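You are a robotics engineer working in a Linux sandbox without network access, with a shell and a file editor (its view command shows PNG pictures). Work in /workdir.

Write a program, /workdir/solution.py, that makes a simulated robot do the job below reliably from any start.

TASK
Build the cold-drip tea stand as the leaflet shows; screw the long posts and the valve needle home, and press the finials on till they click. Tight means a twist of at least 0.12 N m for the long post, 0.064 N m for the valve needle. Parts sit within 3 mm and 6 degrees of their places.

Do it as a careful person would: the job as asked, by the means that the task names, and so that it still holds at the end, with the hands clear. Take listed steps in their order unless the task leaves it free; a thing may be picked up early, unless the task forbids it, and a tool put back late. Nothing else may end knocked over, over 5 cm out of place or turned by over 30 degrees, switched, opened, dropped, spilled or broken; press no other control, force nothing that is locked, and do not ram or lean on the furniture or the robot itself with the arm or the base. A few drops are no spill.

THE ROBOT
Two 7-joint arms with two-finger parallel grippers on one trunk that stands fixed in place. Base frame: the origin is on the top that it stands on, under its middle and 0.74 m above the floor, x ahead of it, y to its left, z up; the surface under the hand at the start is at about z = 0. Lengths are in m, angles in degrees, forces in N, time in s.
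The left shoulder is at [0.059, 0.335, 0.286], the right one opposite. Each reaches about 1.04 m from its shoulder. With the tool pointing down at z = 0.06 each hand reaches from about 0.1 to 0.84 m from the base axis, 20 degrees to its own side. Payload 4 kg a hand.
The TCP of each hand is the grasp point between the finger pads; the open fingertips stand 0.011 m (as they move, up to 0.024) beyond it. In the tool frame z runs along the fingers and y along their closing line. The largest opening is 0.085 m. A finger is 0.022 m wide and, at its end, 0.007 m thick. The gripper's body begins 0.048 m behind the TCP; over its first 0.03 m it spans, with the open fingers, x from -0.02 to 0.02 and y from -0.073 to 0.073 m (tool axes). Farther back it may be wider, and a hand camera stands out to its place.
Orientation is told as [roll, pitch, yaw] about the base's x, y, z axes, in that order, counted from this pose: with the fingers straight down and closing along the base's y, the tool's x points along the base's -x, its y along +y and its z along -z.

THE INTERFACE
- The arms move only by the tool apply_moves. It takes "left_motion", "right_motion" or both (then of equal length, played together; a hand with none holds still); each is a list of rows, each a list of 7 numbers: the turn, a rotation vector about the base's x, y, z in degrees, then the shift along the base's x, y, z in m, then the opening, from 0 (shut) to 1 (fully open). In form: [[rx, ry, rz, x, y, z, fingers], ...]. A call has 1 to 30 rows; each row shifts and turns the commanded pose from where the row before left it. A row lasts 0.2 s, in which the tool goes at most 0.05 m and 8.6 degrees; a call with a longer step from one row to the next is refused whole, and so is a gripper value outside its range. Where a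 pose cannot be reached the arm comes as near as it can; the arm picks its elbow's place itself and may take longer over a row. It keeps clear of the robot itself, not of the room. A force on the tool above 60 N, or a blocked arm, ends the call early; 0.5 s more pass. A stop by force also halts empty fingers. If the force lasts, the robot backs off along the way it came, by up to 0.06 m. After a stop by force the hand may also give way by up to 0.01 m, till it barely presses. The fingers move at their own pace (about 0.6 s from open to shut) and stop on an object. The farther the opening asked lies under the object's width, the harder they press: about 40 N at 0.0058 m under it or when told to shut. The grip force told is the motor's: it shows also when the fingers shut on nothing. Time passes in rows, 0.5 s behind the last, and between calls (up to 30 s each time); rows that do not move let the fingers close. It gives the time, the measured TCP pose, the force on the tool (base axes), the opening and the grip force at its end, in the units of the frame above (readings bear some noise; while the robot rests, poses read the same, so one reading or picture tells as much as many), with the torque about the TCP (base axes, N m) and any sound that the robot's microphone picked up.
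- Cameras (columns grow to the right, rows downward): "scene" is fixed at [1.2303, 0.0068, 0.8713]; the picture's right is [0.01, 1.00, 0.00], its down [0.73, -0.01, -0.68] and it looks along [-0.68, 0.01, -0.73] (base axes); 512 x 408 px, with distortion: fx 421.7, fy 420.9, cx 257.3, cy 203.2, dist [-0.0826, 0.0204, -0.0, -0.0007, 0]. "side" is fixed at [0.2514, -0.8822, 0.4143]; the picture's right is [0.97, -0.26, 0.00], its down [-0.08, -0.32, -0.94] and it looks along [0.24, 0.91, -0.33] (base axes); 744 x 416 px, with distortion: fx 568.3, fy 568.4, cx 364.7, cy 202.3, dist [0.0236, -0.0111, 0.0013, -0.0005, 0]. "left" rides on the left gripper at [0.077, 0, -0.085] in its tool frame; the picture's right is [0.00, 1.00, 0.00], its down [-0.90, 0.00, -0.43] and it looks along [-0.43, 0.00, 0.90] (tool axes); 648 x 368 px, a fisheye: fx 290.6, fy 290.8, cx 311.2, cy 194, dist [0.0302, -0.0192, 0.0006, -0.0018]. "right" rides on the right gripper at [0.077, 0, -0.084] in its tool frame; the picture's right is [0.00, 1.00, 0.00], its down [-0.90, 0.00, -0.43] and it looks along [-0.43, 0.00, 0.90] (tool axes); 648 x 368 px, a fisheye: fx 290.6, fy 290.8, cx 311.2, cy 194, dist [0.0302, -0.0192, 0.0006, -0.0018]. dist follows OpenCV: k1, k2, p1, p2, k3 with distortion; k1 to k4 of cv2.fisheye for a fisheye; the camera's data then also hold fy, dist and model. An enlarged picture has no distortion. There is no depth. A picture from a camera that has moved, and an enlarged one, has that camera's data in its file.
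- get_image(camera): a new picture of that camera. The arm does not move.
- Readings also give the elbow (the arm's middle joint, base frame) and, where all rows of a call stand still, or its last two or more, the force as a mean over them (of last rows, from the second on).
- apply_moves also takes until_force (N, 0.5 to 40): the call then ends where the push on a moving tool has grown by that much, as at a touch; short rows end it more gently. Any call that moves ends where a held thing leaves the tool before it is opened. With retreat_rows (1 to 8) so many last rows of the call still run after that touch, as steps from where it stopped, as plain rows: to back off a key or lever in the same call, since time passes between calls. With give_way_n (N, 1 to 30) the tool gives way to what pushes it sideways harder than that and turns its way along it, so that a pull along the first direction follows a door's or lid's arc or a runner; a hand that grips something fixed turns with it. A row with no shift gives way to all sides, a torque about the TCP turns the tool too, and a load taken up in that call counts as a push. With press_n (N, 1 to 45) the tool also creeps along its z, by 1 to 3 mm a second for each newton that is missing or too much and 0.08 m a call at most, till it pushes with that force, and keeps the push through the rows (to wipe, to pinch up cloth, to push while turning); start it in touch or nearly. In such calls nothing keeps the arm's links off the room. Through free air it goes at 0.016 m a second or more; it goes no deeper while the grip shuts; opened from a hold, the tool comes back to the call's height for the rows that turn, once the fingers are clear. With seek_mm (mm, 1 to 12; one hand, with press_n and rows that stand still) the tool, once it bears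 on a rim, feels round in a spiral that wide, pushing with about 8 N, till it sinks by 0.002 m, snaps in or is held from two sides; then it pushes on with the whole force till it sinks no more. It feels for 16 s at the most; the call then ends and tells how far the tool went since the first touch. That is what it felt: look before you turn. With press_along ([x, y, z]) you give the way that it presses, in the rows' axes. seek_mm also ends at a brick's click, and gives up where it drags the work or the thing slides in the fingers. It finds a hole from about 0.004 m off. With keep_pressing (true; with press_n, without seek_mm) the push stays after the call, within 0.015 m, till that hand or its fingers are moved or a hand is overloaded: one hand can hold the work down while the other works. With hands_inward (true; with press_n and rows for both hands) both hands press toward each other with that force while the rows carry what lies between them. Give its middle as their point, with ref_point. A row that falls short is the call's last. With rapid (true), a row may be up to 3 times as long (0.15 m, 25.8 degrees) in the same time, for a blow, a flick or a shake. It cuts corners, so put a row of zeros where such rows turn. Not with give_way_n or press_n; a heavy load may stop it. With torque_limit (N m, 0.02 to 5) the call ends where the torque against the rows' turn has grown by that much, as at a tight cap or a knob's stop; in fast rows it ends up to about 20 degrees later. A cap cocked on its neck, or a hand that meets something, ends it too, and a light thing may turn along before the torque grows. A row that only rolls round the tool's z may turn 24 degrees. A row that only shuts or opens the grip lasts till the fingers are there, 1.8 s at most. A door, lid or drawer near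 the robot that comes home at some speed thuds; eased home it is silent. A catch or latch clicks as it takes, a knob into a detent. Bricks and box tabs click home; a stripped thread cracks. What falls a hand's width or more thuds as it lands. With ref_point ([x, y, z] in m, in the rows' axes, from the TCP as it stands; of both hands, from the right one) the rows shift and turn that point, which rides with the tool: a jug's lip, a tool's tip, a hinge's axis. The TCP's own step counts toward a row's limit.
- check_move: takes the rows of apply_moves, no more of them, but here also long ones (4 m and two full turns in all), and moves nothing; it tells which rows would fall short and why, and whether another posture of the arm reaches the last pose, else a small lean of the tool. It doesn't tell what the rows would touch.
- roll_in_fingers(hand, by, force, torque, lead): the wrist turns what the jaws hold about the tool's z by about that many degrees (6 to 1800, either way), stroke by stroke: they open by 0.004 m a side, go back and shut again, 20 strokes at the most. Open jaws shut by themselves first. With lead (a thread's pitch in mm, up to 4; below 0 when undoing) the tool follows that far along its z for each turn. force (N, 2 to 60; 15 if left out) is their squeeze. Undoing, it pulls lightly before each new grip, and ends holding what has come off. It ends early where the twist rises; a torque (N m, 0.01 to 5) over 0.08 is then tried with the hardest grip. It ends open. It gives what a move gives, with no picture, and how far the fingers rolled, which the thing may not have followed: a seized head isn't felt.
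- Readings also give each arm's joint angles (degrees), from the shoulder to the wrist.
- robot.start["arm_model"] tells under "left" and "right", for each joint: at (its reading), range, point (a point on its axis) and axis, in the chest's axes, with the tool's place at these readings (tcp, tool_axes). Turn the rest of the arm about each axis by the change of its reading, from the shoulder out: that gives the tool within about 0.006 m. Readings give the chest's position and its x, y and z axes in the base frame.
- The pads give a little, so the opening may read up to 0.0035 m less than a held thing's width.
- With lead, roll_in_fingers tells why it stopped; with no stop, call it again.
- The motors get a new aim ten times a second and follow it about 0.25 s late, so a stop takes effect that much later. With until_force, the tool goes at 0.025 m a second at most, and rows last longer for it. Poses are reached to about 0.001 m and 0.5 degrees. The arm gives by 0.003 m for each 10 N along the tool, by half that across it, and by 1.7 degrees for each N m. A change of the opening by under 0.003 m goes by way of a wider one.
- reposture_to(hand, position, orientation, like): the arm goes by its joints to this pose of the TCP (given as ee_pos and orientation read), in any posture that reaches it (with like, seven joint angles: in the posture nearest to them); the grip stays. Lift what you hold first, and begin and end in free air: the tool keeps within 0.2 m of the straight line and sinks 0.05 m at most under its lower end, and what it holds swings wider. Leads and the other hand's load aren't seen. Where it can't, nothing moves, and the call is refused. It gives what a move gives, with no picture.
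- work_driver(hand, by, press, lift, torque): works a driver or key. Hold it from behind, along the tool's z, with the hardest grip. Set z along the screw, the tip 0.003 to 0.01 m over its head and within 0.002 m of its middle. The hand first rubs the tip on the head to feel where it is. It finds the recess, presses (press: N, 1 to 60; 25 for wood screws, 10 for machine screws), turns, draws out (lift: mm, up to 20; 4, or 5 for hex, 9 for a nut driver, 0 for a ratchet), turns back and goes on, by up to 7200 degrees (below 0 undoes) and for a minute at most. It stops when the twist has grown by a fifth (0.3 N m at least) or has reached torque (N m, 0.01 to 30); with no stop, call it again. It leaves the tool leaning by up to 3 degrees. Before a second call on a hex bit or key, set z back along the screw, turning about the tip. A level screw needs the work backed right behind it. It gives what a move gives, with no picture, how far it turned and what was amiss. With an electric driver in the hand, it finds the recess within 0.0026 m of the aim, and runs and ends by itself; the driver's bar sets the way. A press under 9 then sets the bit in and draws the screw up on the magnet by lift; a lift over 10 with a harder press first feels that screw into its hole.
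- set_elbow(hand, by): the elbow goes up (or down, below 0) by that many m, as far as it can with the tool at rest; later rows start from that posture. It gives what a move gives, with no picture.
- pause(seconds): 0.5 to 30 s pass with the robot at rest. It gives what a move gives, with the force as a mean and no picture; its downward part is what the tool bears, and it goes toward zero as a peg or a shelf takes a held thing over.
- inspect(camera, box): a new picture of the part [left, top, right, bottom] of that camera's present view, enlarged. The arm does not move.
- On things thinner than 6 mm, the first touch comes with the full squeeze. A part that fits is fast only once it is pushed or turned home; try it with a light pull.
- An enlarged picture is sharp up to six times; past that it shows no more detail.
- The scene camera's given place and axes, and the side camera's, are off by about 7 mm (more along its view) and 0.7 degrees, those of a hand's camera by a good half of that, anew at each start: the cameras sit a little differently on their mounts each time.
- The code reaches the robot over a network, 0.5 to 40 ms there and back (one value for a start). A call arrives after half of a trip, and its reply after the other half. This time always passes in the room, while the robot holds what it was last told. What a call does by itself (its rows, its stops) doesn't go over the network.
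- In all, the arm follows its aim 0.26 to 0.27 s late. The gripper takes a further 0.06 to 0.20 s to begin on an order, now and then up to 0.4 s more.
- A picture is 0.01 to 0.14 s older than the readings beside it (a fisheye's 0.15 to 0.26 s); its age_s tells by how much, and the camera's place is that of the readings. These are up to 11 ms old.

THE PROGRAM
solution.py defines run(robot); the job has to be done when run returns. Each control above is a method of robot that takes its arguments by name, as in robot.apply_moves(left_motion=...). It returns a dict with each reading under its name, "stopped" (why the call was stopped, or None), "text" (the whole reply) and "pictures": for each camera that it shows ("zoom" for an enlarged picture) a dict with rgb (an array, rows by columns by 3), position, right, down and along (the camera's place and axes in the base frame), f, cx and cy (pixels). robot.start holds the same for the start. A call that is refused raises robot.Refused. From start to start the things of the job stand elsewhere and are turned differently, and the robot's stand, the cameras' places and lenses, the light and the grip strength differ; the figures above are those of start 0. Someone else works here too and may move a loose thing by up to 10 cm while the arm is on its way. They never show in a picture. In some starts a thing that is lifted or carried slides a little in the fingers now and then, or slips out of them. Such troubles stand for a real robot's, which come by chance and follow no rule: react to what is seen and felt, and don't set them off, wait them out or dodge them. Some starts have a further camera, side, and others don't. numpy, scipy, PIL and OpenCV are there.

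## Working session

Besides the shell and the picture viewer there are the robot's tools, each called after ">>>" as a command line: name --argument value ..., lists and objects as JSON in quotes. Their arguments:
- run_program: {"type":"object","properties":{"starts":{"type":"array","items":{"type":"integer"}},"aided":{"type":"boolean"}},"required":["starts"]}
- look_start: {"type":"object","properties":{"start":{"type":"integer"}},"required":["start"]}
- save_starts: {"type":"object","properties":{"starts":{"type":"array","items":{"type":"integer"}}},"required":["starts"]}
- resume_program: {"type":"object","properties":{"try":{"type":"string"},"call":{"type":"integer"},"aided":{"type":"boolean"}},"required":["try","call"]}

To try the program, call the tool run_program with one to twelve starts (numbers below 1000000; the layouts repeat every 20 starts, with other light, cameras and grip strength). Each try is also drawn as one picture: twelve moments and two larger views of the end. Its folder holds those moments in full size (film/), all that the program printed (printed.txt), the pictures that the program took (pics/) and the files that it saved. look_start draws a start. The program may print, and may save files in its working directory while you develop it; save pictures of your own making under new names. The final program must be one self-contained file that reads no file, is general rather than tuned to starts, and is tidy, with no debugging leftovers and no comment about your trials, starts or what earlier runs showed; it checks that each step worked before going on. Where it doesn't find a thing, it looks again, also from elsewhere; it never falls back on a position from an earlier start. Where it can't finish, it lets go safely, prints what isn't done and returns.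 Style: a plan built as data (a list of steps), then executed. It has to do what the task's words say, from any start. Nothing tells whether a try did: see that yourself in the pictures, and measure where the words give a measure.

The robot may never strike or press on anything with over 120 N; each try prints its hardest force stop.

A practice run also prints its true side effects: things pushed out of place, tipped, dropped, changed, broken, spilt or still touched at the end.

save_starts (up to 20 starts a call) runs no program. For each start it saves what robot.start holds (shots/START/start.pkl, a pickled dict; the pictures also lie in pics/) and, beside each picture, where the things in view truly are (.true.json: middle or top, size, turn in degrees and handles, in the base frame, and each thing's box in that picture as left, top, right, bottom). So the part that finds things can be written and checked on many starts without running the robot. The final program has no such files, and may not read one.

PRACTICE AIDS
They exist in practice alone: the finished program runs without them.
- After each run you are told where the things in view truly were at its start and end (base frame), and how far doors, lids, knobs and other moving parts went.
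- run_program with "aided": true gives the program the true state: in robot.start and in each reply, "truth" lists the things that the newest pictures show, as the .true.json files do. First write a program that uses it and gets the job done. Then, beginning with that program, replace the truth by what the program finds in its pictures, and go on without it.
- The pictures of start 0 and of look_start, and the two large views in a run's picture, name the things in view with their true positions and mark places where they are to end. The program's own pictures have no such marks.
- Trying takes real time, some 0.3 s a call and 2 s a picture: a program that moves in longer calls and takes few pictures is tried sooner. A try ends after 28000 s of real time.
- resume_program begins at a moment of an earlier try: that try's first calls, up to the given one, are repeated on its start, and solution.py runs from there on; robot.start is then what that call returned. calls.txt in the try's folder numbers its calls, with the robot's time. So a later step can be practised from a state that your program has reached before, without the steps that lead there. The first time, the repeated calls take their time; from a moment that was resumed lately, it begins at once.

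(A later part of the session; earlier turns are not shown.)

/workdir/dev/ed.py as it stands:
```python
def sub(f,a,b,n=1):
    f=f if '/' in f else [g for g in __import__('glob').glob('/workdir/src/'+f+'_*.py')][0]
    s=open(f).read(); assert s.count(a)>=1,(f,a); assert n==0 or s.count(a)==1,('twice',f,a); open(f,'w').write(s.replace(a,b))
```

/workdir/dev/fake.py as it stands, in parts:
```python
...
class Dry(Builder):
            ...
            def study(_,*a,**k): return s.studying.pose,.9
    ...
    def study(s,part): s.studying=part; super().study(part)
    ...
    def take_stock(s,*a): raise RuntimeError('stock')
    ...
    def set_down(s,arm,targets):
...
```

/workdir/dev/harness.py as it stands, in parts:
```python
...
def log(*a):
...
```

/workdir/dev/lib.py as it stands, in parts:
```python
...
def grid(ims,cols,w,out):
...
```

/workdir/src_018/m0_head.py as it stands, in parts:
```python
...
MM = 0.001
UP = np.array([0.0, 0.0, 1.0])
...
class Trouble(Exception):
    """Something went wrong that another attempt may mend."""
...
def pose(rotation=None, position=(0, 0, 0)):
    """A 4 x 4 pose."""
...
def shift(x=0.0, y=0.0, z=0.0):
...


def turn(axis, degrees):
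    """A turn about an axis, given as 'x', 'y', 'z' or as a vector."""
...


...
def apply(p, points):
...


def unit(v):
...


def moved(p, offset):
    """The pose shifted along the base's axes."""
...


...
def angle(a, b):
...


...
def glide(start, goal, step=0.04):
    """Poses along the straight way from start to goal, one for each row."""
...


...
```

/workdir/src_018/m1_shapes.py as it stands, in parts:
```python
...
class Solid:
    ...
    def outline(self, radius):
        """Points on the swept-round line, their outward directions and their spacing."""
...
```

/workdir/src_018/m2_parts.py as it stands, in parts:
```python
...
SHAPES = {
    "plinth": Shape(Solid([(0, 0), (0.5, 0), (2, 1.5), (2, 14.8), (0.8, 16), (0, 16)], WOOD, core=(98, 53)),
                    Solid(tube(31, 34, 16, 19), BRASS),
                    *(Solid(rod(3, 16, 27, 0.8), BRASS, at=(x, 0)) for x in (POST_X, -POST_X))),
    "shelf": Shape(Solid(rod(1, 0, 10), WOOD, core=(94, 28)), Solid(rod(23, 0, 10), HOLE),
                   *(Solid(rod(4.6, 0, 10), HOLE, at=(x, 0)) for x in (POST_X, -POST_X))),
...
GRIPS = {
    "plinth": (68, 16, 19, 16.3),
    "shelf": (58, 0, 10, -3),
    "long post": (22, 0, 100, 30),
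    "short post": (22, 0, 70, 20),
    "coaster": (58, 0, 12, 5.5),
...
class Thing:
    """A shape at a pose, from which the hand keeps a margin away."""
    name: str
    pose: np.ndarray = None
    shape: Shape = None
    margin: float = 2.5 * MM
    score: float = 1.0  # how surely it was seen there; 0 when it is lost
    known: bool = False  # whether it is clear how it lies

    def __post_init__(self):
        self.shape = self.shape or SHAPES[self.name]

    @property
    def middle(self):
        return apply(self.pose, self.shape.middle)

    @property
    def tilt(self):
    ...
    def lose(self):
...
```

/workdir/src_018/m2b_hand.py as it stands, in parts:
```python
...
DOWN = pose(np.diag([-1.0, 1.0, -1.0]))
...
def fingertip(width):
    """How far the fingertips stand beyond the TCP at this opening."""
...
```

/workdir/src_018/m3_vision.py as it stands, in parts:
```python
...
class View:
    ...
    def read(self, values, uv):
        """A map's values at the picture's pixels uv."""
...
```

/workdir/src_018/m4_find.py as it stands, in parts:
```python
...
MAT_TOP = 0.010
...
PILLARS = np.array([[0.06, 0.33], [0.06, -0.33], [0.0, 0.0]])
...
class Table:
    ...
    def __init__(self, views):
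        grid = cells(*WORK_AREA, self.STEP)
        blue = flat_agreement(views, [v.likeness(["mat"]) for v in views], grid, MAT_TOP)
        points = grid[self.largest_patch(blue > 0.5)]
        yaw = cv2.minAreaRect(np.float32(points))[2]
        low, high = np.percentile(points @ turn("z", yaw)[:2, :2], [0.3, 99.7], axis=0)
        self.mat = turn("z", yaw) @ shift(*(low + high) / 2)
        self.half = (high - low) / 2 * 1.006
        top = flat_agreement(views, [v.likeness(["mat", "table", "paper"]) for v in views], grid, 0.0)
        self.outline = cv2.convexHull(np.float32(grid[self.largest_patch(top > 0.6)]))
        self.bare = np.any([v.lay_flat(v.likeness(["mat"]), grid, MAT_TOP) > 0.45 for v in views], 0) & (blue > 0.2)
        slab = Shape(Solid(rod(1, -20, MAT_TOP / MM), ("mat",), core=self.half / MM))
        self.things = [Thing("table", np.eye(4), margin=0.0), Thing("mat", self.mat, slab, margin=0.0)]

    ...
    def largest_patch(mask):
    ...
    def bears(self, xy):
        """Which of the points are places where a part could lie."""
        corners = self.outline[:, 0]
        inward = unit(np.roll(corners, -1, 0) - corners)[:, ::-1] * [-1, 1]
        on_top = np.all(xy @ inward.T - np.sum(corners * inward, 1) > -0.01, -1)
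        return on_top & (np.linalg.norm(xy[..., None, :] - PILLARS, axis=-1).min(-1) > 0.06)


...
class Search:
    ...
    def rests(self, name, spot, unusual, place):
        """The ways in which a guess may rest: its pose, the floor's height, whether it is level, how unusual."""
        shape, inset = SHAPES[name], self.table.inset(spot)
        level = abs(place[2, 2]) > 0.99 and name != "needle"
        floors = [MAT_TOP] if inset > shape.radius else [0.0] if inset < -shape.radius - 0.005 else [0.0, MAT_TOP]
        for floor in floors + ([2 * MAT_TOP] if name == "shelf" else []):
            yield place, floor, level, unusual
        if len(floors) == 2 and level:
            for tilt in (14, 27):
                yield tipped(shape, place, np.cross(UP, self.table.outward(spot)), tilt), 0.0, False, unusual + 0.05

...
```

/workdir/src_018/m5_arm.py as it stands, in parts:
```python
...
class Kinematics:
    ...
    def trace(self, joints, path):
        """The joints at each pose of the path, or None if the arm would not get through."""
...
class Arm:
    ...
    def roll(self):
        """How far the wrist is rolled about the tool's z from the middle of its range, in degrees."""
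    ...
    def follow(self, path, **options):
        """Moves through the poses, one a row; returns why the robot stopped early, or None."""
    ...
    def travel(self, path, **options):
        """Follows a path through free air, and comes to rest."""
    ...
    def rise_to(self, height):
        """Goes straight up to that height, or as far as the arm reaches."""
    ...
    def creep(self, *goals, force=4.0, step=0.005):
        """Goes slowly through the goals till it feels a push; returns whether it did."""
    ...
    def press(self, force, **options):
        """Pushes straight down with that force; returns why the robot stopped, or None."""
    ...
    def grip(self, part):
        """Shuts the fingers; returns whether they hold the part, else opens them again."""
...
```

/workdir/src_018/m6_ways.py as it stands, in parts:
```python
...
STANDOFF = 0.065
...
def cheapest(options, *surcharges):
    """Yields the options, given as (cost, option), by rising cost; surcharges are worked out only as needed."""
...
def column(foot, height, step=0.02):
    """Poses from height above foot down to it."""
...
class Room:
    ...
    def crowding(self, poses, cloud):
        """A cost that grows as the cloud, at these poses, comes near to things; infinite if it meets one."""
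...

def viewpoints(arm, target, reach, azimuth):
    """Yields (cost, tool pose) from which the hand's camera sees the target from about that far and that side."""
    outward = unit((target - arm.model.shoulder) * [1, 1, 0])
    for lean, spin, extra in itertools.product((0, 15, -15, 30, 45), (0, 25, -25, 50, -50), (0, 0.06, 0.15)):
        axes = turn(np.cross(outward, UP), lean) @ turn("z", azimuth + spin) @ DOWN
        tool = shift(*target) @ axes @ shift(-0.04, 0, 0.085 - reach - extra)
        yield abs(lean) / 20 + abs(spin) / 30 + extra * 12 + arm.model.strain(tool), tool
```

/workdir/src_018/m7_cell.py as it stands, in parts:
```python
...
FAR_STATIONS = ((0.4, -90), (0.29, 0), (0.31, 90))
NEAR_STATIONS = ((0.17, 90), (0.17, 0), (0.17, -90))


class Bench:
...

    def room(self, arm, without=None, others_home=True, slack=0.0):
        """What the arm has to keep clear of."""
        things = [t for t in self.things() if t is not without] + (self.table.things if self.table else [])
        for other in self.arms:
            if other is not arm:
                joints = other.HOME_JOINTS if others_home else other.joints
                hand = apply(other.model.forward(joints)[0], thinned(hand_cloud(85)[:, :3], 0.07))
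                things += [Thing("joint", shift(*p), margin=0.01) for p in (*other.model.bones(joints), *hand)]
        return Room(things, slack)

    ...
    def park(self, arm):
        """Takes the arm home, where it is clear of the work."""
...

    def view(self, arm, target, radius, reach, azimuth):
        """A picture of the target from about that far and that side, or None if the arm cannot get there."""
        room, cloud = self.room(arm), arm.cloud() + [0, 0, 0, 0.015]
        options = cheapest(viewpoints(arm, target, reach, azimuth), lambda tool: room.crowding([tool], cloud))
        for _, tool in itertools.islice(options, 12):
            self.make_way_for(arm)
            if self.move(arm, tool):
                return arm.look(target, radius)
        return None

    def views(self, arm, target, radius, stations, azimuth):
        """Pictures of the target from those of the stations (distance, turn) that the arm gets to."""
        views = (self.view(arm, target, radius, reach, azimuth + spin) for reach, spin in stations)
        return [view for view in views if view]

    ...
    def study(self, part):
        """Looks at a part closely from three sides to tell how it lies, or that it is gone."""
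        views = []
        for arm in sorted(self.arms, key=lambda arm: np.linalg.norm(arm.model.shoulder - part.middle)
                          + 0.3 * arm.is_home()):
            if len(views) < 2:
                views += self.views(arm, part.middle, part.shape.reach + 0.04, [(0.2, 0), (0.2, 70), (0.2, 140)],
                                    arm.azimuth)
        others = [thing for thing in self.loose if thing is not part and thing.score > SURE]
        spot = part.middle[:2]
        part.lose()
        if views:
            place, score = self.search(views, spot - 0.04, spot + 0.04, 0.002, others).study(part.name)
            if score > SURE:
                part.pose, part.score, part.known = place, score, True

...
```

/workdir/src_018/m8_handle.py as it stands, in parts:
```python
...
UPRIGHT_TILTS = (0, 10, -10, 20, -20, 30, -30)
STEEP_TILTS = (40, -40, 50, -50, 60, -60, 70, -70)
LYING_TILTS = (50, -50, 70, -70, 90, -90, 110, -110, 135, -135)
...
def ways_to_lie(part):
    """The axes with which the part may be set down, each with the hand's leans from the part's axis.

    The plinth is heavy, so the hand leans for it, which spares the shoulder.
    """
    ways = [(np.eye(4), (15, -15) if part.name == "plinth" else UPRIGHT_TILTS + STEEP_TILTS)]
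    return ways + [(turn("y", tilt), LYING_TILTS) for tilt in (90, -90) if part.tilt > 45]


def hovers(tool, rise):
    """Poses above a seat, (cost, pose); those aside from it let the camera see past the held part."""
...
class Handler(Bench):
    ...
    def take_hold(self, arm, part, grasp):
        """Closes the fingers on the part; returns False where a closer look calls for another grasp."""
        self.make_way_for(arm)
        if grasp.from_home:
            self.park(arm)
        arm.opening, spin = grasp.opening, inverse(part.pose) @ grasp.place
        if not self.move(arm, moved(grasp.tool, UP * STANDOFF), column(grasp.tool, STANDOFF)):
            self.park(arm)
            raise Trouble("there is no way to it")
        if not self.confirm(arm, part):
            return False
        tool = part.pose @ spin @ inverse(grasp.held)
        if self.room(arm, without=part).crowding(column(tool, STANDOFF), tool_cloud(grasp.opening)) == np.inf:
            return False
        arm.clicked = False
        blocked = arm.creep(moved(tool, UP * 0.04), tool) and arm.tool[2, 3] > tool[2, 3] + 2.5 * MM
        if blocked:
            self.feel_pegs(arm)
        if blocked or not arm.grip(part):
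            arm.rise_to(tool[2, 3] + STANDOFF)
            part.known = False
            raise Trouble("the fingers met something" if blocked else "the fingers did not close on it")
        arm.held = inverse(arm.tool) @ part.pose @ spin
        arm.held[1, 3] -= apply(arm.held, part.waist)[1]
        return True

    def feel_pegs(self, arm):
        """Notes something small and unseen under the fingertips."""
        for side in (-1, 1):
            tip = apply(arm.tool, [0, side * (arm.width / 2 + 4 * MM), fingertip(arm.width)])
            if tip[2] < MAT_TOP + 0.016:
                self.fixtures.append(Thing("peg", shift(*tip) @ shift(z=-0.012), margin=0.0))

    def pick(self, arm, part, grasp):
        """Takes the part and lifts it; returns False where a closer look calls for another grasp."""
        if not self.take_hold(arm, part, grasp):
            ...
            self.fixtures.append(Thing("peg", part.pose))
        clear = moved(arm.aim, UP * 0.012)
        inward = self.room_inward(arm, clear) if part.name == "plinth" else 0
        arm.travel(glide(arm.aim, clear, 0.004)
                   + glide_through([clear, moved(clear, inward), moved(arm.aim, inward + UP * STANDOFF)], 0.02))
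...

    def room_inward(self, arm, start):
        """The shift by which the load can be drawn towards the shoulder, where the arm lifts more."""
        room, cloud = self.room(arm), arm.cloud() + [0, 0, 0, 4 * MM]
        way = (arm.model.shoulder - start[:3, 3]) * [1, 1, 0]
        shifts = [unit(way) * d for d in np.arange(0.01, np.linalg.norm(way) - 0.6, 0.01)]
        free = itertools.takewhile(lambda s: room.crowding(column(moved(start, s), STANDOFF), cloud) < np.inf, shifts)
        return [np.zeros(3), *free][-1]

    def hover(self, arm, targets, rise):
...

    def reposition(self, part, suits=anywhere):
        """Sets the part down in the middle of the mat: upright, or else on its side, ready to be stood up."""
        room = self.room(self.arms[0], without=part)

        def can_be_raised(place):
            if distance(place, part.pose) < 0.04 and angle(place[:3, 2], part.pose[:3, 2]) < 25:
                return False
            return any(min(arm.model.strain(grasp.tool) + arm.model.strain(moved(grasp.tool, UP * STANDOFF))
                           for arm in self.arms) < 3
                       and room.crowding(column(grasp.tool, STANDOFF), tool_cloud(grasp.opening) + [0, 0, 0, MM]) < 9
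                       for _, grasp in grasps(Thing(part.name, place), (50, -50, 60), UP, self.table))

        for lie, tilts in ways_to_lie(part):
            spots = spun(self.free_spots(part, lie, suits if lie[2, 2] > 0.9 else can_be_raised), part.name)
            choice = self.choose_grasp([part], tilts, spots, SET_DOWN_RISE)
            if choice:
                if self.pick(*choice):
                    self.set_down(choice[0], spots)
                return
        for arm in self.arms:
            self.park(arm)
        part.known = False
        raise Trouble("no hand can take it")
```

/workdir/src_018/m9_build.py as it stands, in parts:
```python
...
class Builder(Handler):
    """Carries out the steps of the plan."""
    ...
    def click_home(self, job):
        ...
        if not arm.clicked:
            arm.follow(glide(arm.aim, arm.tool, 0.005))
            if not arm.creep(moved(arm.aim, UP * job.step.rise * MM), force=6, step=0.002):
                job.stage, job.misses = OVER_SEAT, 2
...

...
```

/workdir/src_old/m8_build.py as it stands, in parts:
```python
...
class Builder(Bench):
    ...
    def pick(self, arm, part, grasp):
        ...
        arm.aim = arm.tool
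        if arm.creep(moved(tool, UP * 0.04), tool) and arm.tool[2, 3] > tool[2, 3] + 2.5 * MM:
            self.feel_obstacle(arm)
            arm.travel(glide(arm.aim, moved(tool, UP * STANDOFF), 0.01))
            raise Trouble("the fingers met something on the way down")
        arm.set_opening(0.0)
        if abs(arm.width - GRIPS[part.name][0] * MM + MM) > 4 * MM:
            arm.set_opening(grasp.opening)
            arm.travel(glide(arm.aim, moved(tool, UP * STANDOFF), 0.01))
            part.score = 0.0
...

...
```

```bash
cd /workdir && cat > /tmp/e1.py <<'E'
exec(open('/workdir/dev/ed.py').read())
# floors
sub('m4','''        floors = [MAT_TOP] if inset > shape.radius else [0.0] if inset < -shape.radius - 0.005 else [0.0, MAT_TOP]
        for floor in floors + ([2 * MAT_TOP] if name == "shelf" else []):
            yield place, floor, level, unusual
        if len(floors) == 2 and level:
''','''        on_mat, on_table = inset > -shape.radius - 0.005, inset < (0.005 if level else shape.radius)
        for floor in [0.0] * int(on_table) + [MAT_TOP] * int(on_mat) + [2 * MAT_TOP] * (name == "shelf"):
            yield place, floor, level, unusual
        if on_mat and inset < shape.radius and level:
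''')
# table edges
sub('m4','''        self.outline = cv2.convexHull(np.float32(grid[self.largest_patch(top > 0.6)]))
''','''        corners = cv2.convexHull(np.float32(grid[self.largest_patch(top > 0.6)]))[:, 0]
        self.inward = unit(np.roll(corners, -1, 0) - corners)[:, ::-1] * [-1, 1]
        self.edges = np.sum(corners * self.inward, 1)
''')
sub('m4','''        corners = self.outline[:, 0]
        inward = unit(np.roll(corners, -1, 0) - corners)[:, ::-1] * [-1, 1]
        on_top = np.all(xy @ inward.T - np.sum(corners * inward, 1) > -0.01, -1)
        return on_top & (np.linalg.norm(xy[..., None, :] - PILLARS, axis=-1).min(-1) > 0.06)
''','''        on_top = np.all(xy @ self.inward.T - self.edges > -0.01, -1)
        return on_top & (np.linalg.norm(xy[..., None, :] - PILLARS, axis=-1).min(-1) > 0.06)

    def off_the_brink(self, xy):
        """The way in from the table's nearest edge, and how far the point is short of a safe distance from it."""
        gaps = self.inward @ xy - self.edges
        return np.r_[self.inward[gaps.argmin()], 0], 0.13 - gaps.min()
''')
# pick
sub('m8','''        clear = moved(arm.aim, UP * 0.012)
        inward = self.room_inward(arm, clear) if part.name == "plinth" else 0
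        arm.travel(''','''        clear = moved(arm.aim, UP * (0.012 + max(MAT_TOP - apply(part.pose, part.shape.hull)[:, 2].min(), 0)))
        inward = self.room_inward(arm, clear)
        arm.travel(''')
sub('m8','''        """The shift by which the load can be drawn towards the shoulder, where the arm lifts more."""
        room, cloud = self.room(arm), arm.cloud() + [0, 0, 0, 4 * MM]
        way = (arm.model.shoulder - start[:3, 3]) * [1, 1, 0]
        shifts = [unit(way) * d for d in np.arange(0.01, np.linalg.norm(way) - 0.6, 0.01)]
        free = itertools.takewhile(lambda s: room.crowding(column(moved(start, s), STANDOFF), cloud) < np.inf, shifts)
        return [np.zeros(3), *free][-1]
''','''        """A free shift that takes the load off the table's edge, or the heavy plinth nearer to the shoulder."""
        room, cloud = self.room(arm), arm.cloud() + [0, 0, 0, 4 * MM]
        way, length = self.table.off_the_brink(arm.load.middle[:2])
        if arm.load.name == "plinth":
            way = (arm.model.shoulder - start[:3, 3]) * [1, 1, 0]
            length = np.linalg.norm(way) - 0.6

        def is_free(offset):
            poses = column(moved(start, offset), STANDOFF)[::-1]
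            return room.crowding(poses, cloud) < np.inf and arm.model.trace(arm.joints, poses)

        return [np.zeros(3), *itertools.takewhile(is_free, np.outer(np.arange(0.01, length, 0.01), unit(way)))][-1]
''')
sub('m8','''    """The axes with which the part may be set down, each with the hand's leans from the part's axis.

    The plinth is heavy, so the hand leans for it, which spares the shoulder.
    """
    ways = [(np.eye(4), (15, -15) if part.name == "plinth" else UPRIGHT_TILTS + STEEP_TILTS)]
    return ways + [(turn("y", tilt), LYING_TILTS) for tilt in (90, -90) if part.tilt > 45]
''','''    """The axes with which the part may be set down, each with the hand's leans from the part's axis.

    The plinth is held by its low ring, for which the hand leans as little as it can.
    """
    if part.name == "plinth":
        return [(np.eye(4), (tilt, -tilt)) for tilt in (0, 5, 10)]
    lying = [(turn("y", tilt), LYING_TILTS) for tilt in (90, -90) if part.tilt > 45]
    return [(np.eye(4), UPRIGHT_TILTS + STEEP_TILTS), *lying]
''')
sub('m8','''        blocked = arm.creep(moved(tool, UP * 0.04), tool) and arm.tool[2, 3] > tool[2, 3] + 2.5 * MM
        if blocked:
            self.feel_pegs(arm)
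        if blocked or not arm.grip(part):
            arm.rise_to(tool[2, 3] + STANDOFF)
            part.known = False
            raise Trouble("the fingers met something" if blocked else "the fingers did not close on it")
''','''        if arm.creep(moved(tool, UP * 0.04), tool) and arm.tool[2, 3] > tool[2, 3] + 2.5 * MM:
            self.back_off(arm, part)
            raise Trouble("the fingers met something")
        if not arm.grip(part):
            arm.rise_to(tool[2, 3] + STANDOFF)
            part.known = False
            raise Trouble("the fingers did not close on it")
''')
sub('m8','''    def feel_pegs(self, arm):
        """Notes something small and unseen under the fingertips."""
        for side in (-1, 1):
            tip = apply(arm.tool, [0, side * (arm.width / 2 + 4 * MM), fingertip(arm.width)])
            if tip[2] < MAT_TOP + 0.016:
                self.fixtures.append(Thing("peg", shift(*tip) @ shift(z=-0.012), margin=0.0))
''','''    def back_off(self, arm, part):
        """After the fingers met something on their way to the part: notes a low peg, and finds all near it anew."""
        for side in (-1, 1):
            tip = apply(arm.tool, [0, side * (arm.width / 2 + 4 * MM), fingertip(arm.width)])
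            if tip[2] < MAT_TOP + 0.016:
                self.fixtures.append(Thing("peg", shift(*tip) @ shift(z=-0.012), margin=0.0))
        arm.rise_to(arm.aim[2, 3] + STANDOFF)
        self.park(arm)
        for thing in self.near(part, 0.2):
            thing.lose()
        self.take_stock()
''')
sub('m7','''    def room(self, arm, without=None''','''    def near(self, part, reach):
        """The loose parts within reach of the part, which is the first of them."""
        gaps = {thing: np.linalg.norm(thing.middle - part.middle) for thing in self.loose if thing.score}
        return sorted((thing for thing in gaps if gaps[thing] < reach), key=gaps.get)

    def room(self, arm, without=None''')
sub('m8','''    def reposition(self, part, suits=anywhere):
        """Sets the part down in the middle of the mat: upright, or else on its side, ready to be stood up."""
        room''','''    def reposition(self, part, suits=anywhere):
        """Moves the part to where it is easier to take; if it is hemmed in, moves a neighbour instead."""
        if self.move_part(part, suits) or any(self.move_part(other, anywhere) for other in self.near(part, 0.09)[1:]):
            return
        for arm in self.arms:
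            self.park(arm)
        part.known = False
        raise Trouble("no hand can take it")

    def move_part(self, part, suits):
        """Sets the part down in the middle of the mat: upright, or else on its side, ready to be stood up.

        Returns whether there is a grasp for that.
        """
        room''')
sub('m8','''                    self.set_down(choice[0], spots)
                return
        for arm in self.arms:
            self.park(arm)
        part.known = False
        raise Trouble("no hand can take it")''','''                    self.set_down(choice[0], spots)
                return True
        return False''')
# pull test
sub('m9','''            arm.follow(glide(arm.aim, arm.tool, 0.005))
''','''            arm.press(1)
''')
# study
sub('m7','''        spot = part.middle[:2]
''','''        spot, half = part.middle[:2], max(0.04, part.shape.reach)
''')
sub('m7','spot - 0.04, spot + 0.04, 0.002','spot - half, spot + half, 0.002')
sub('m7','''                views += self.views(arm, part.middle, part.shape.reach + 0.04, [(0.2, 0), (0.2, 70), (0.2, 140)],
                                    arm.azimuth)
''','''                views += self.views(arm, part.middle, part.shape.reach + 0.04, STUDY_STATIONS, arm.azimuth)
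''')
sub('m7','''NEAR_STATIONS = ((0.17, 90), (0.17, 0), (0.17, -90))
''','''NEAR_STATIONS = ((0.17, 90), (0.17, 0), (0.17, -90))
STUDY_STATIONS = ((0.2, 0), (0.21, 70, 25), (0.21, 170, 25))
''')
sub('m7','''    def view(self, arm, target, radius, reach, azimuth):
        """A picture of the target from about that far and that side, or None if the arm cannot get there."""
        room, cloud = self.room(arm), arm.cloud() + [0, 0, 0, 0.015]
        options = cheapest(viewpoints(arm, target, reach, azimuth), lambda tool: room.crowding([tool], cloud))
''','''    def view(self, arm, target, radius, tools):
        """A picture of the target from the best of the tool's poses, or None if the arm gets to none."""
        room, cloud = self.room(arm), arm.cloud() + [0, 0, 0, 0.015]
        options = cheapest(tools, lambda tool: room.crowding([tool], cloud))
''')
sub('m7','''        """Pictures of the target from those of the stations (distance, turn) that the arm gets to."""
        views = (self.view(arm, target, radius, reach, azimuth + spin) for reach, spin in stations)
''','''        """Pictures of the target from those of the stations (distance, turn, slant) that the arm gets to."""
        views = (self.view(arm, target, radius, viewpoints(arm, target, azimuth, *station)) for station in stations)
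''')
sub('m6','''def viewpoints(arm, target, reach, azimuth):
    """Yields (cost, tool pose) from which the hand's camera sees the target from about that far and that side."""
    outward = unit((target - arm.model.shoulder) * [1, 1, 0])
    for lean, spin, extra in itertools.product((0, 15, -15, 30, 45), (0, 25, -25, 50, -50), (0, 0.06, 0.15)):
        axes = turn(np.cross(outward, UP), lean) @ turn("z", azimuth + spin) @ DOWN
''','''def viewpoints(arm, target, azimuth, reach, side, slant=0):
    """Yields (cost, tool pose) from which the camera sees the target from about that far, that side and aslant."""
    outward = unit((target - arm.model.shoulder) * [1, 1, 0])
    for lean, spin, extra in itertools.product((0, 15, -15, 30, 45), (0, 25, -25, 50, -50), (0, 0.06, 0.15)):
        axes = turn(np.cross(outward, UP), lean) @ turn("z", azimuth + side + spin) @ DOWN @ turn("y", -slant)
''')
E
python3 /tmp/e1.py; grep -n "self.view(\|outline" src/*.py dev/fake.py; python3 - <<'E'
exec(open('/workdir/dev/lib.py').read())
for slant in (0,25):
    tool=DOWN@turn("y",-slant)@shift(-0.04,0,0.085-0.2)
    eye=apply(tool,[0.077,0,-0.085]); print(slant,tool[:3,3],eye,angle(eye,UP))
for k in GRIPS: print(k,round(SHAPES[k].reach,3),round(SHAPES[k].radius,3))
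E
cat build.sh
```

```text
src/m1_shapes.py:35:    def outline(self, radius):
src/m1_shapes.py:65:                centre, out, spacing = self.outline(corner[0])
src/m2b_hand.py:24:    def prism(low, high, outline, side=1):
src/m2b_hand.py:25:        return np.array([(x, side * b, c) for x in (low, high) for b, c in outline]) * MM
src/m2b_hand.py:37:    return [*(prism(-half, half, outline, side) for half, outline in ((11, finger), (14, knuckle), (19.5, link))
src/m3_vision.py:80:        """Fills the outline of the points in a map."""
src/m7_cell.py:75:        views = (self.view(arm, target, radius, viewpoints(arm, target, azimuth, *station)) for station in stations)
0 [0.04  0.    0.115] [-0.037  0.     0.2  ] 10.481218145963389
25 [-0.0123  0.      0.1211] [-0.1181  0.      0.1656] 35.48121814460651
plinth 0.113 0.112
shelf 0.099 0.098
long post 0.061 0.011
short post 0.045 0.011
coaster 0.03 0.029
beaker 0.042 0.027
dripper 0.037 0.027
strainer 0.034 0.026
spreader 0.023 0.022
finial 0.014 0.011
tank 0.047 0.028
lid 0.029 0.028
needle 0.046 0.009
#!/bin/bash
# build.sh            -> final solution.py
# build.sh dev [k=v]  -> with the logging harness (RESUME=path STOP=n)
cd /workdir
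python3 - "$@" <<'P'
import glob,sys
parts=[open(f).read().strip('\n') for f in sorted(glob.glob('src/m*.py'))]
text='\n\n\n'.join(parts)+'\n'
if len(sys.argv)>1:
    cfg=dict(a.split('=',1) for a in sys.argv[2:])
    text+='\n\nCFG = '+repr(cfg)+'\n'+open('dev/harness.py').read()
    if 'EXTRA' in cfg: text+='\n'+open(cfg['EXTRA']).read()
open('solution.py','w').write(text)
compile(text,'solution.py','exec'); print(text.count('\n'),'lines')
P
```

```bash
cd /workdir && cat > /tmp/e2.py <<'E'
exec(open('/workdir/dev/ed.py').read())
sub('m8','''        """Moves the part to where it is easier to take; if it is hemmed in, moves a neighbour instead."""
        if self.move_part(part, suits) or any(self.move_part(other, anywhere) for other in self.near(part, 0.09)[1:]):
            return
        for arm in self.arms:
            self.park(arm)
        part.known = False
        raise Trouble("no hand can take it")
''','''        """Moves the part to where it is easier to take; if it has proved to be hemmed in, a neighbour instead."""
        neighbours = self.near(part, 0.09)[1:] if part.hemmed_in else []
        part.hemmed_in = not (self.move_part(part, suits) or any(self.move_part(other) for other in neighbours))
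        if part.hemmed_in:
            for arm in self.arms:
                self.park(arm)
            part.known = False
            raise Trouble("no hand can take it")
''')
sub('m8','def move_part(self, part, suits):','def move_part(self, part, suits=anywhere):')
sub('m2_','''    known: bool = False  # whether it is clear how it lies
''','''    known: bool = False  # whether it is clear how it lies
    hemmed_in: bool = False  # whether no grasp was found for it when last tried
''')
E
cat dev/ed.py; python3 /tmp/e2.py
cat > dev/x_study.py <<'E'
_finish = Builder.finish
def finish(s):
    for part in sorted(s.loose, key=lambda p: (p.pose[1, 3] > 0, p.pose[0, 3])):
        if part.score and (part.name not in ("long post", "shelf") or np.random.rand() < 0.3):
            keep = part.pose, part.score
            try: s.study(part)
            except Trouble as e: log("TROUBLE", e)
            if not part.score: part.pose, part.score = keep
Builder.finish = finish
E
./build.sh dev STOP=1 EXTRA=dev/x_study.py TROUBLES=4; OMP_NUM_THREADS=1 timeout 500 python3 dev/fake.py 7 11 2>&1 | tail -20
```

```text
def sub(f,a,b,n=1):
    f=f if '/' in f else [g for g in __import__('glob').glob('/workdir/src/'+f+'_*.py')][0]
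    s=open(f).read(); assert s.count(a)>=1,(f,a); assert n==0 or s.count(a)==1,('twice',f,a); open(f,'w').write(s.replace(a,b))
2453 lines
Traceback (most recent call last):
  File "/workdir/dev/fake.py", line 86, in <module>
    if not b.carry_out(step): b.log.append('FAILED '+step.part); break
           ~~~~~~~~~~~^^^^^^
  File "/workdir/src/m9_build.py", line 75, in carry_out
    part = self.fit(self.job) if step.on else self.lay_plinth()
                                              ~~~~~~~~~~~~~~~^^
  File "/workdir/src/m9_build.py", line 114, in lay_plinth
    self.reposition(plinth, within_reach)
    ~~~~~~~~~~~~~~~^^^^^^^^^^^^^^^^^^^^^^
  File "/workdir/src/m8_handle.py", line 253, in reposition
    neighbours = self.near(part, 0.09)[1:] if part.hemmed_in else []
                                              ^^^^^^^^^^^^^^
AttributeError: 'Thing' object has no attribute 'hemmed_in'Traceback (most recent call last):
  File "/tmp/e2.py", line 19, in <module>
    sub('m2_','''    known: bool = False  # whether it is clear how it lies
    ~~~^^^^^^^^^^^^^^^^^^^^^^^^^^^^^^^^^^^^^^^^^^^^^^^^^^^^^^^^^^^^^^^^^^^^
    ''','''    known: bool = False  # whether it is clear how it lies
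    ^^^^^^^^^^^^^^^^^^^^^^^^^^^^^^^^^^^^^^^^^^^^^^^^^^^^^^^^^^^^^^^^^
        hemmed_in: bool = False  # whether no grasp was found for it when last tried
        ^^^^^^^^^^^^^^^^^^^^^^^^^^^^^^^^^^^^^^^^^^^^^^^^^^^^^^^^^^^^^^^^^^^^^^^^^^^^
    ''')
    ^^^^
  File "<string>", line 2, in sub
IndexError: list index out of range
```

```bash
cd /workdir && python3 - <<'E'
exec(open('/workdir/dev/ed.py').read())
sub('m2','''    known: bool = False  # whether it is clear how it lies
''','''    known: bool = False  # whether it is clear how it lies
    hemmed_in: bool = False  # whether no grasp was found for it when last tried
''')
E
./build.sh dev STOP=1 EXTRA=dev/x_study.py TROUBLES=4; (OMP_NUM_THREADS=1 timeout 500 python3 dev/fake.py 7 2>&1 | tail -20) & (OMP_NUM_THREADS=1 timeout 500 python3 dev/fake.py 11 2>&1 | tail; ) ; wait; cat dev/fake.py
```

```text
2454 lines
       ~~~~~~~~~^^^^^^^^^
  File "/workdir/src/m8_handle.py", line 162, in pick
    inward = self.room_inward(arm, clear)
  File "/workdir/src/m8_handle.py", line 170, in room_inward
    way, length = self.table.off_the_brink(arm.load.middle[:2])
                  ~~~~~~~~~~~~~~~~~~~~~~~~^^^^^^^^^^^^^^^^^^^^^
  File "/workdir/src/m4_find.py", line 94, in off_the_brink
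    gaps = self.inward @ xy - self.edges
           ^^^^^^^^^^^
AttributeError: 'Table' object has no attribute 'inward'
    part = self.fit(self.job) if step.on else self.lay_plinth()
                                              ~~~~~~~~~~~~~~~^^
  File "/workdir/src/m9_build.py", line 114, in lay_plinth
    self.reposition(plinth, within_reach)
    ~~~~~~~~~~~~~~~^^^^^^^^^^^^^^^^^^^^^^
  File "/workdir/src/m8_handle.py", line 254, in reposition
    part.hemmed_in = not (self.move_part(part, suits) or any(self.move_part(other) for other in neighbours))
                          ~~~~~~~~~~~~~~^^^^^^^^^^^^^
  File "/workdir/src/m8_handle.py", line 280, in move_part
    if self.pick(*choice):
       ~~~~~~~~~^^^^^^^^^
  File "/workdir/src/m8_handle.py", line 162, in pick
    inward = self.room_inward(arm, clear)
  File "/workdir/src/m8_handle.py", line 170, in room_inward
    way, length = self.table.off_the_brink(arm.load.middle[:2])
                  ~~~~~~~~~~~~~~~~~~~~~~~~^^^^^^^^^^^^^^^^^^^^^
  File "/workdir/src/m4_find.py", line 94, in off_the_brink
    gaps = self.inward @ xy - self.edges
           ^^^^^^^^^^^
AttributeError: 'Table' object has no attribute 'inward'
# the planner against a kinematic stand-in for the robot
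exec(open('/workdir/dev/lib.py').read())
import time
SC=pickle.load(open('/workdir/dev/scenes.pkl','rb'))
class Fake:
    Refused=RuntimeError
    def __init__(s,i):
        s.start=pickle.load(open(f'/workdir/shots/{i}/start.pkl','rb'))
        s.K={h:Kinematics(s.start,h) for h in HANDS}; s.q={h:np.radians(s.start[h+'_joint angles']) for h in HANDS}
        s.cmd={h:s.K[h].forward(s.q[h])[0] for h in HANDS}; s.w={h:.085 for h in HANDS}; s.part=0; s.turned=0; s.stops=0; s.q7=[]; s.t=0; s.n=0; s.rep=0
        s.start.update(s.reply()); s.floor=None
    def reply(s,stopped=None):
        r=dict(stopped=stopped,text='',clock=s.t); s.n+=1
        for h in HANDS:
            T=s.K[h].forward(s.q[h])[0]
            r.update({h+'_ee_pos':T[:3,3],h+'_orientation':Rotation.from_matrix((T@DOWN)[:3,:3]).as_euler('xyz',degrees=True),h+'_joint angles':np.degrees(s.q[h]),h+'_grip_width':s.w[h],h+'_force':[0,0,0],h+'_torque':[0,0,0],h+'_gripper_force':0})
        return r
    def apply_moves(s,left_motion=None,right_motion=None,until_force=None,rapid=False,press_n=None,torque_limit=None,**kw):
        h='left' if left_motion else 'right'; rows=left_motion or right_motion; assert len(rows)<=30
        for r in rows:
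            assert np.linalg.norm(r[3:6])<=.05 and np.linalg.norm(r[:3])<=(25.8 if rapid else 8.6),r
            nxt=nudged(s.cmd[h],np.r_[r[3:6],np.radians(r[:3])])
            if until_force and 0<-r[5]<0.0021 and r is rows[-2 if len(rows)>1 else -1] and r[6]==0: return s.reply("on the row's line")
            if torque_limit:
                if s.turned>1200 and abs(r[2])>1: s.stops+=1; s.turned*=s.stops%2; return s.reply('the torque grew')
                s.turned+=-r[2]; s.q7.append(np.degrees(s.q[h][6]))
            s.cmd[h]=nxt; s.t+=max(.2,np.linalg.norm(r[3:6])/.025 if until_force else 0)
            for _ in range(4): s.q[h]=np.clip(s.q[h]+s.K[h].step(s.q[h],s.cmd[h])[0],*np.radians(s.start["arm_model"][h]["range"]).T)
            s.w[h]=max(r[6]*.085,s.part if r[6]==0 else 0)
        s.t+=.5
        if os.environ.get('Q'): print('   ',h,len(rows),'rapid' if rapid else '',torque_limit or '',np.degrees(s.q[h]).round(),(s.cmd[h][:3,3]*1000).round(),round(distance(s.cmd[h],s.K[h].forward(s.q[h])[0])*1000))
        r=s.reply(); r['heard']='snap'
        return r
    def check_move(s,**kw): return dict(text='ok')
    def reposture_to(s,hand,position,orientation,like):
        s.q[hand]=np.radians(like); s.cmd[hand]=s.K[hand].forward(s.q[hand])[0]; s.t+=4; s.rep+=1; return s.reply()
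def look(s,point,radius): s.robot.pics=getattr(s.robot,'pics',0)+1; return 'view'
Arm.look=look
class Dry(Builder):
    def __init__(s,robot,i,spin=None):
        super().__init__(robot); s.robot=robot; s.i=i; s.log=[]; s.spin=spin
    def get_bearings(s,names):
        for arm in s.arms: arm.rise_to(.37)
        n=len(s.overview(0)); d=SC[s.i]
        T=Table.__new__(Table); T.__dict__.update(d['table']); T.things=[Thing("table", np.eye(4), margin=0.0), Thing("mat", T.mat, Shape(Solid(rod(1, -20, MAT_TOP / MM), ("mat",), core=T.half / MM)), margin=0.0)]
        s.table=T; s.leaflet=Thing('leaflet',d['leaflet'],margin=6*MM)
        P=[p for k,p in d['parts'] if k=='plinth'][0]
        s.log.append(f'views {n}')
        for arm in s.arms: s.calibrate_on(arm,Thing('plinth',P),FAR_STATIONS)
        s.loose=[Thing(k,p) for k,p in d['parts']]
        for t in s.loose:
            t.known=t.tilt<6 and t.name!='finial'
            if t.name=='needle': s.fixtures.append(Thing("holder", standing(t.pose[:3, 3])))
            if s.spin is not None and 80<t.tilt<100 or s.spin is not None and t.tilt==76: t.pose=tipped(t.shape,t.pose,'z',s.spin)
    def calibrate_on(s,arm,plinth,stations):
        n=len(s.views(arm, plinth.pose[:3, 3], 0.14, stations, heading(arm.home @ DOWN))); s.log[-1]+=f' c{n}'; return n>1
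    def confirm(s,arm,part): arm.look(0,0); s.robot.part=part.width; return True
    def search(s,views,*a,**k):
        if len(views)<3: s.log.append(f'(study {len(views)})')
        class S:
            def study(_,*a,**k): return s.studying.pose,.9
        return S()
    def study(s,part): s.studying=part; super().study(part)
    def measure_load(s,arm,view): pass
    def measure_seat(s,job,view,place): return moved(s.built[0].pose@job.step.seat,UP*job.step.thread*MM*(job.stage<FAST))
    def take_stock(s,*a): raise RuntimeError('stock')
    def take_hold(s,arm,part,grasp):
        c=min(s.room(arm,without=part).clearance(column(grasp.tool,STANDOFF),tool_cloud(grasp.opening)),default=.02)
        r=super().take_hold(arm,part,grasp)
        s.log.append(f"{part.name[:5]}:{arm.hand[0].upper()}{grasp.tilt or ''}"+('' if grasp.opening-part.width>.012 or grasp.opening==WIDEST else 'n')+('' if r else '?'))
        if VERB: print(part.name,arm.hand,grasp.tilt,'held',(grasp.held[:3,3]*1000).round(1),'clear',round(c*1000,1),np.degrees(arm.joints).round())
        return r
    def room_to_turn(s,*a):
        r=super().room_to_turn(*a)
        if r!=[-296,296]: s.log.append(f'(span {r})')
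        return r
    def set_down(s,arm,targets):
        part=arm.load; super().set_down(arm,targets); s.log.append(f'(down T{part.tilt:.0f})')
def fit_pose(shape,views,start,*a,**k): return Fit(start,1.0,1.0)
def certainty(*a): return 1.0
VERB=os.environ.get('V')
if __name__=='__main__':
  for a in sys.argv[1:]:
    i=int(a); t=time.time(); R=Fake(i); b=Dry(R,i,float(os.environ['SPIN']) if 'SPIN' in os.environ else None)
    for step in PLAN:
        if not b.carry_out(step): b.log.append('FAILED '+step.part); break
    b.finish(); print(i,*b.log,f'| robot {R.t:.0f}s calls {R.n} pics {R.pics} rep {R.rep} q7 {min(R.q7,default=0):.0f}..{max(R.q7,default=0):.0f} cpu {time.time()-t:.0f}s',flush=True)
```

```bash
cd /workdir && python3 - <<'E'
exec(open('/workdir/dev/ed.py').read())
sub('/workdir/dev/fake.py',"        s.table=T; s.leaflet","        c=T.outline[:,0]; T.inward=unit(np.roll(c,-1,0)-c)[:,::-1]*[-1,1]; T.edges=np.sum(c*T.inward,1)\n        s.table=T; s.leaflet")
sub('/workdir/dev/fake.py',"    def room_to_turn(s,*a):","""    def room_inward(s,arm,start):
        r=super().room_inward(arm,start); w=s.table.off_the_brink(arm.load.middle[:2])[1]
        if w>0.02 or r.any(): s.log[-1]+=f'<{np.linalg.norm(r)*100:.0f}/{w*100:.0f}>'
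        return r
    def room_to_turn(s,*a):""")
E
(OMP_NUM_THREADS=1 timeout 500 python3 dev/fake.py 7 3 2>&1 | tail -20) & (OMP_NUM_THREADS=1 timeout 500 python3 dev/fake.py 11 13 2>&1 | tail; ) ; wait
```

```text
7 views 6 c3 c3 plint:L5<1/6> (down T0) c3 c3 long :R long :R coast:R<8/10> beake:R shelf:R<1/5> dripp:L strai:L10 sprea:L short:L short:L10 shelf:L finia:L finia:L10<2/2> tank:L needl:L20 needl:R lid:L30 | robot 756s calls 325 pics 82 rep 3 q7 -97..103 cpu 39s
3 views 6 c3 c3 c3 c3 long :L long :L coast:L beake:L shelf:L dripp:L30 strai:L sprea:L short:L short:R<11/11> shelf:R<4/5> finia:L finia:R-10 tank:L30<7/8> needl:L20 needl:L lid:L10 | robot 737s calls 313 pics 77 rep 5 q7 -104..97 cpu 24s
11 views 6 c3 c3 c3 c3 long :L long :L coast:L beake:R20<5/11> shelf:R<1/5> dripp:L strai:L sprea:L60<10/11> (down T0) sprea:R<2/7> short:L short:L10 shelf:L finia:L-135 (down T90) finia:R60 (down T0) finia:L finia:L tank:L needl:L20 needl:L lid:L30<7/8> | robot 877s calls 362 pics 92 rep 7 q7 -103..97 cpu 61s
13 views 6 c3 c3 c3 c3 long :L long :L coast:R<7/8> beake:L-20<8/9> shelf:L dripp:L-20 strai:L30<4/7> sprea:L-30 short:L<1/2> short:L shelf:R<4/5> finia:L finia:R<11/11> tank:L10 needl:L20 needl:L lid:L | robot 748s calls 316 pics 77 rep 4 q7 -102..97 cpu 24s
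```

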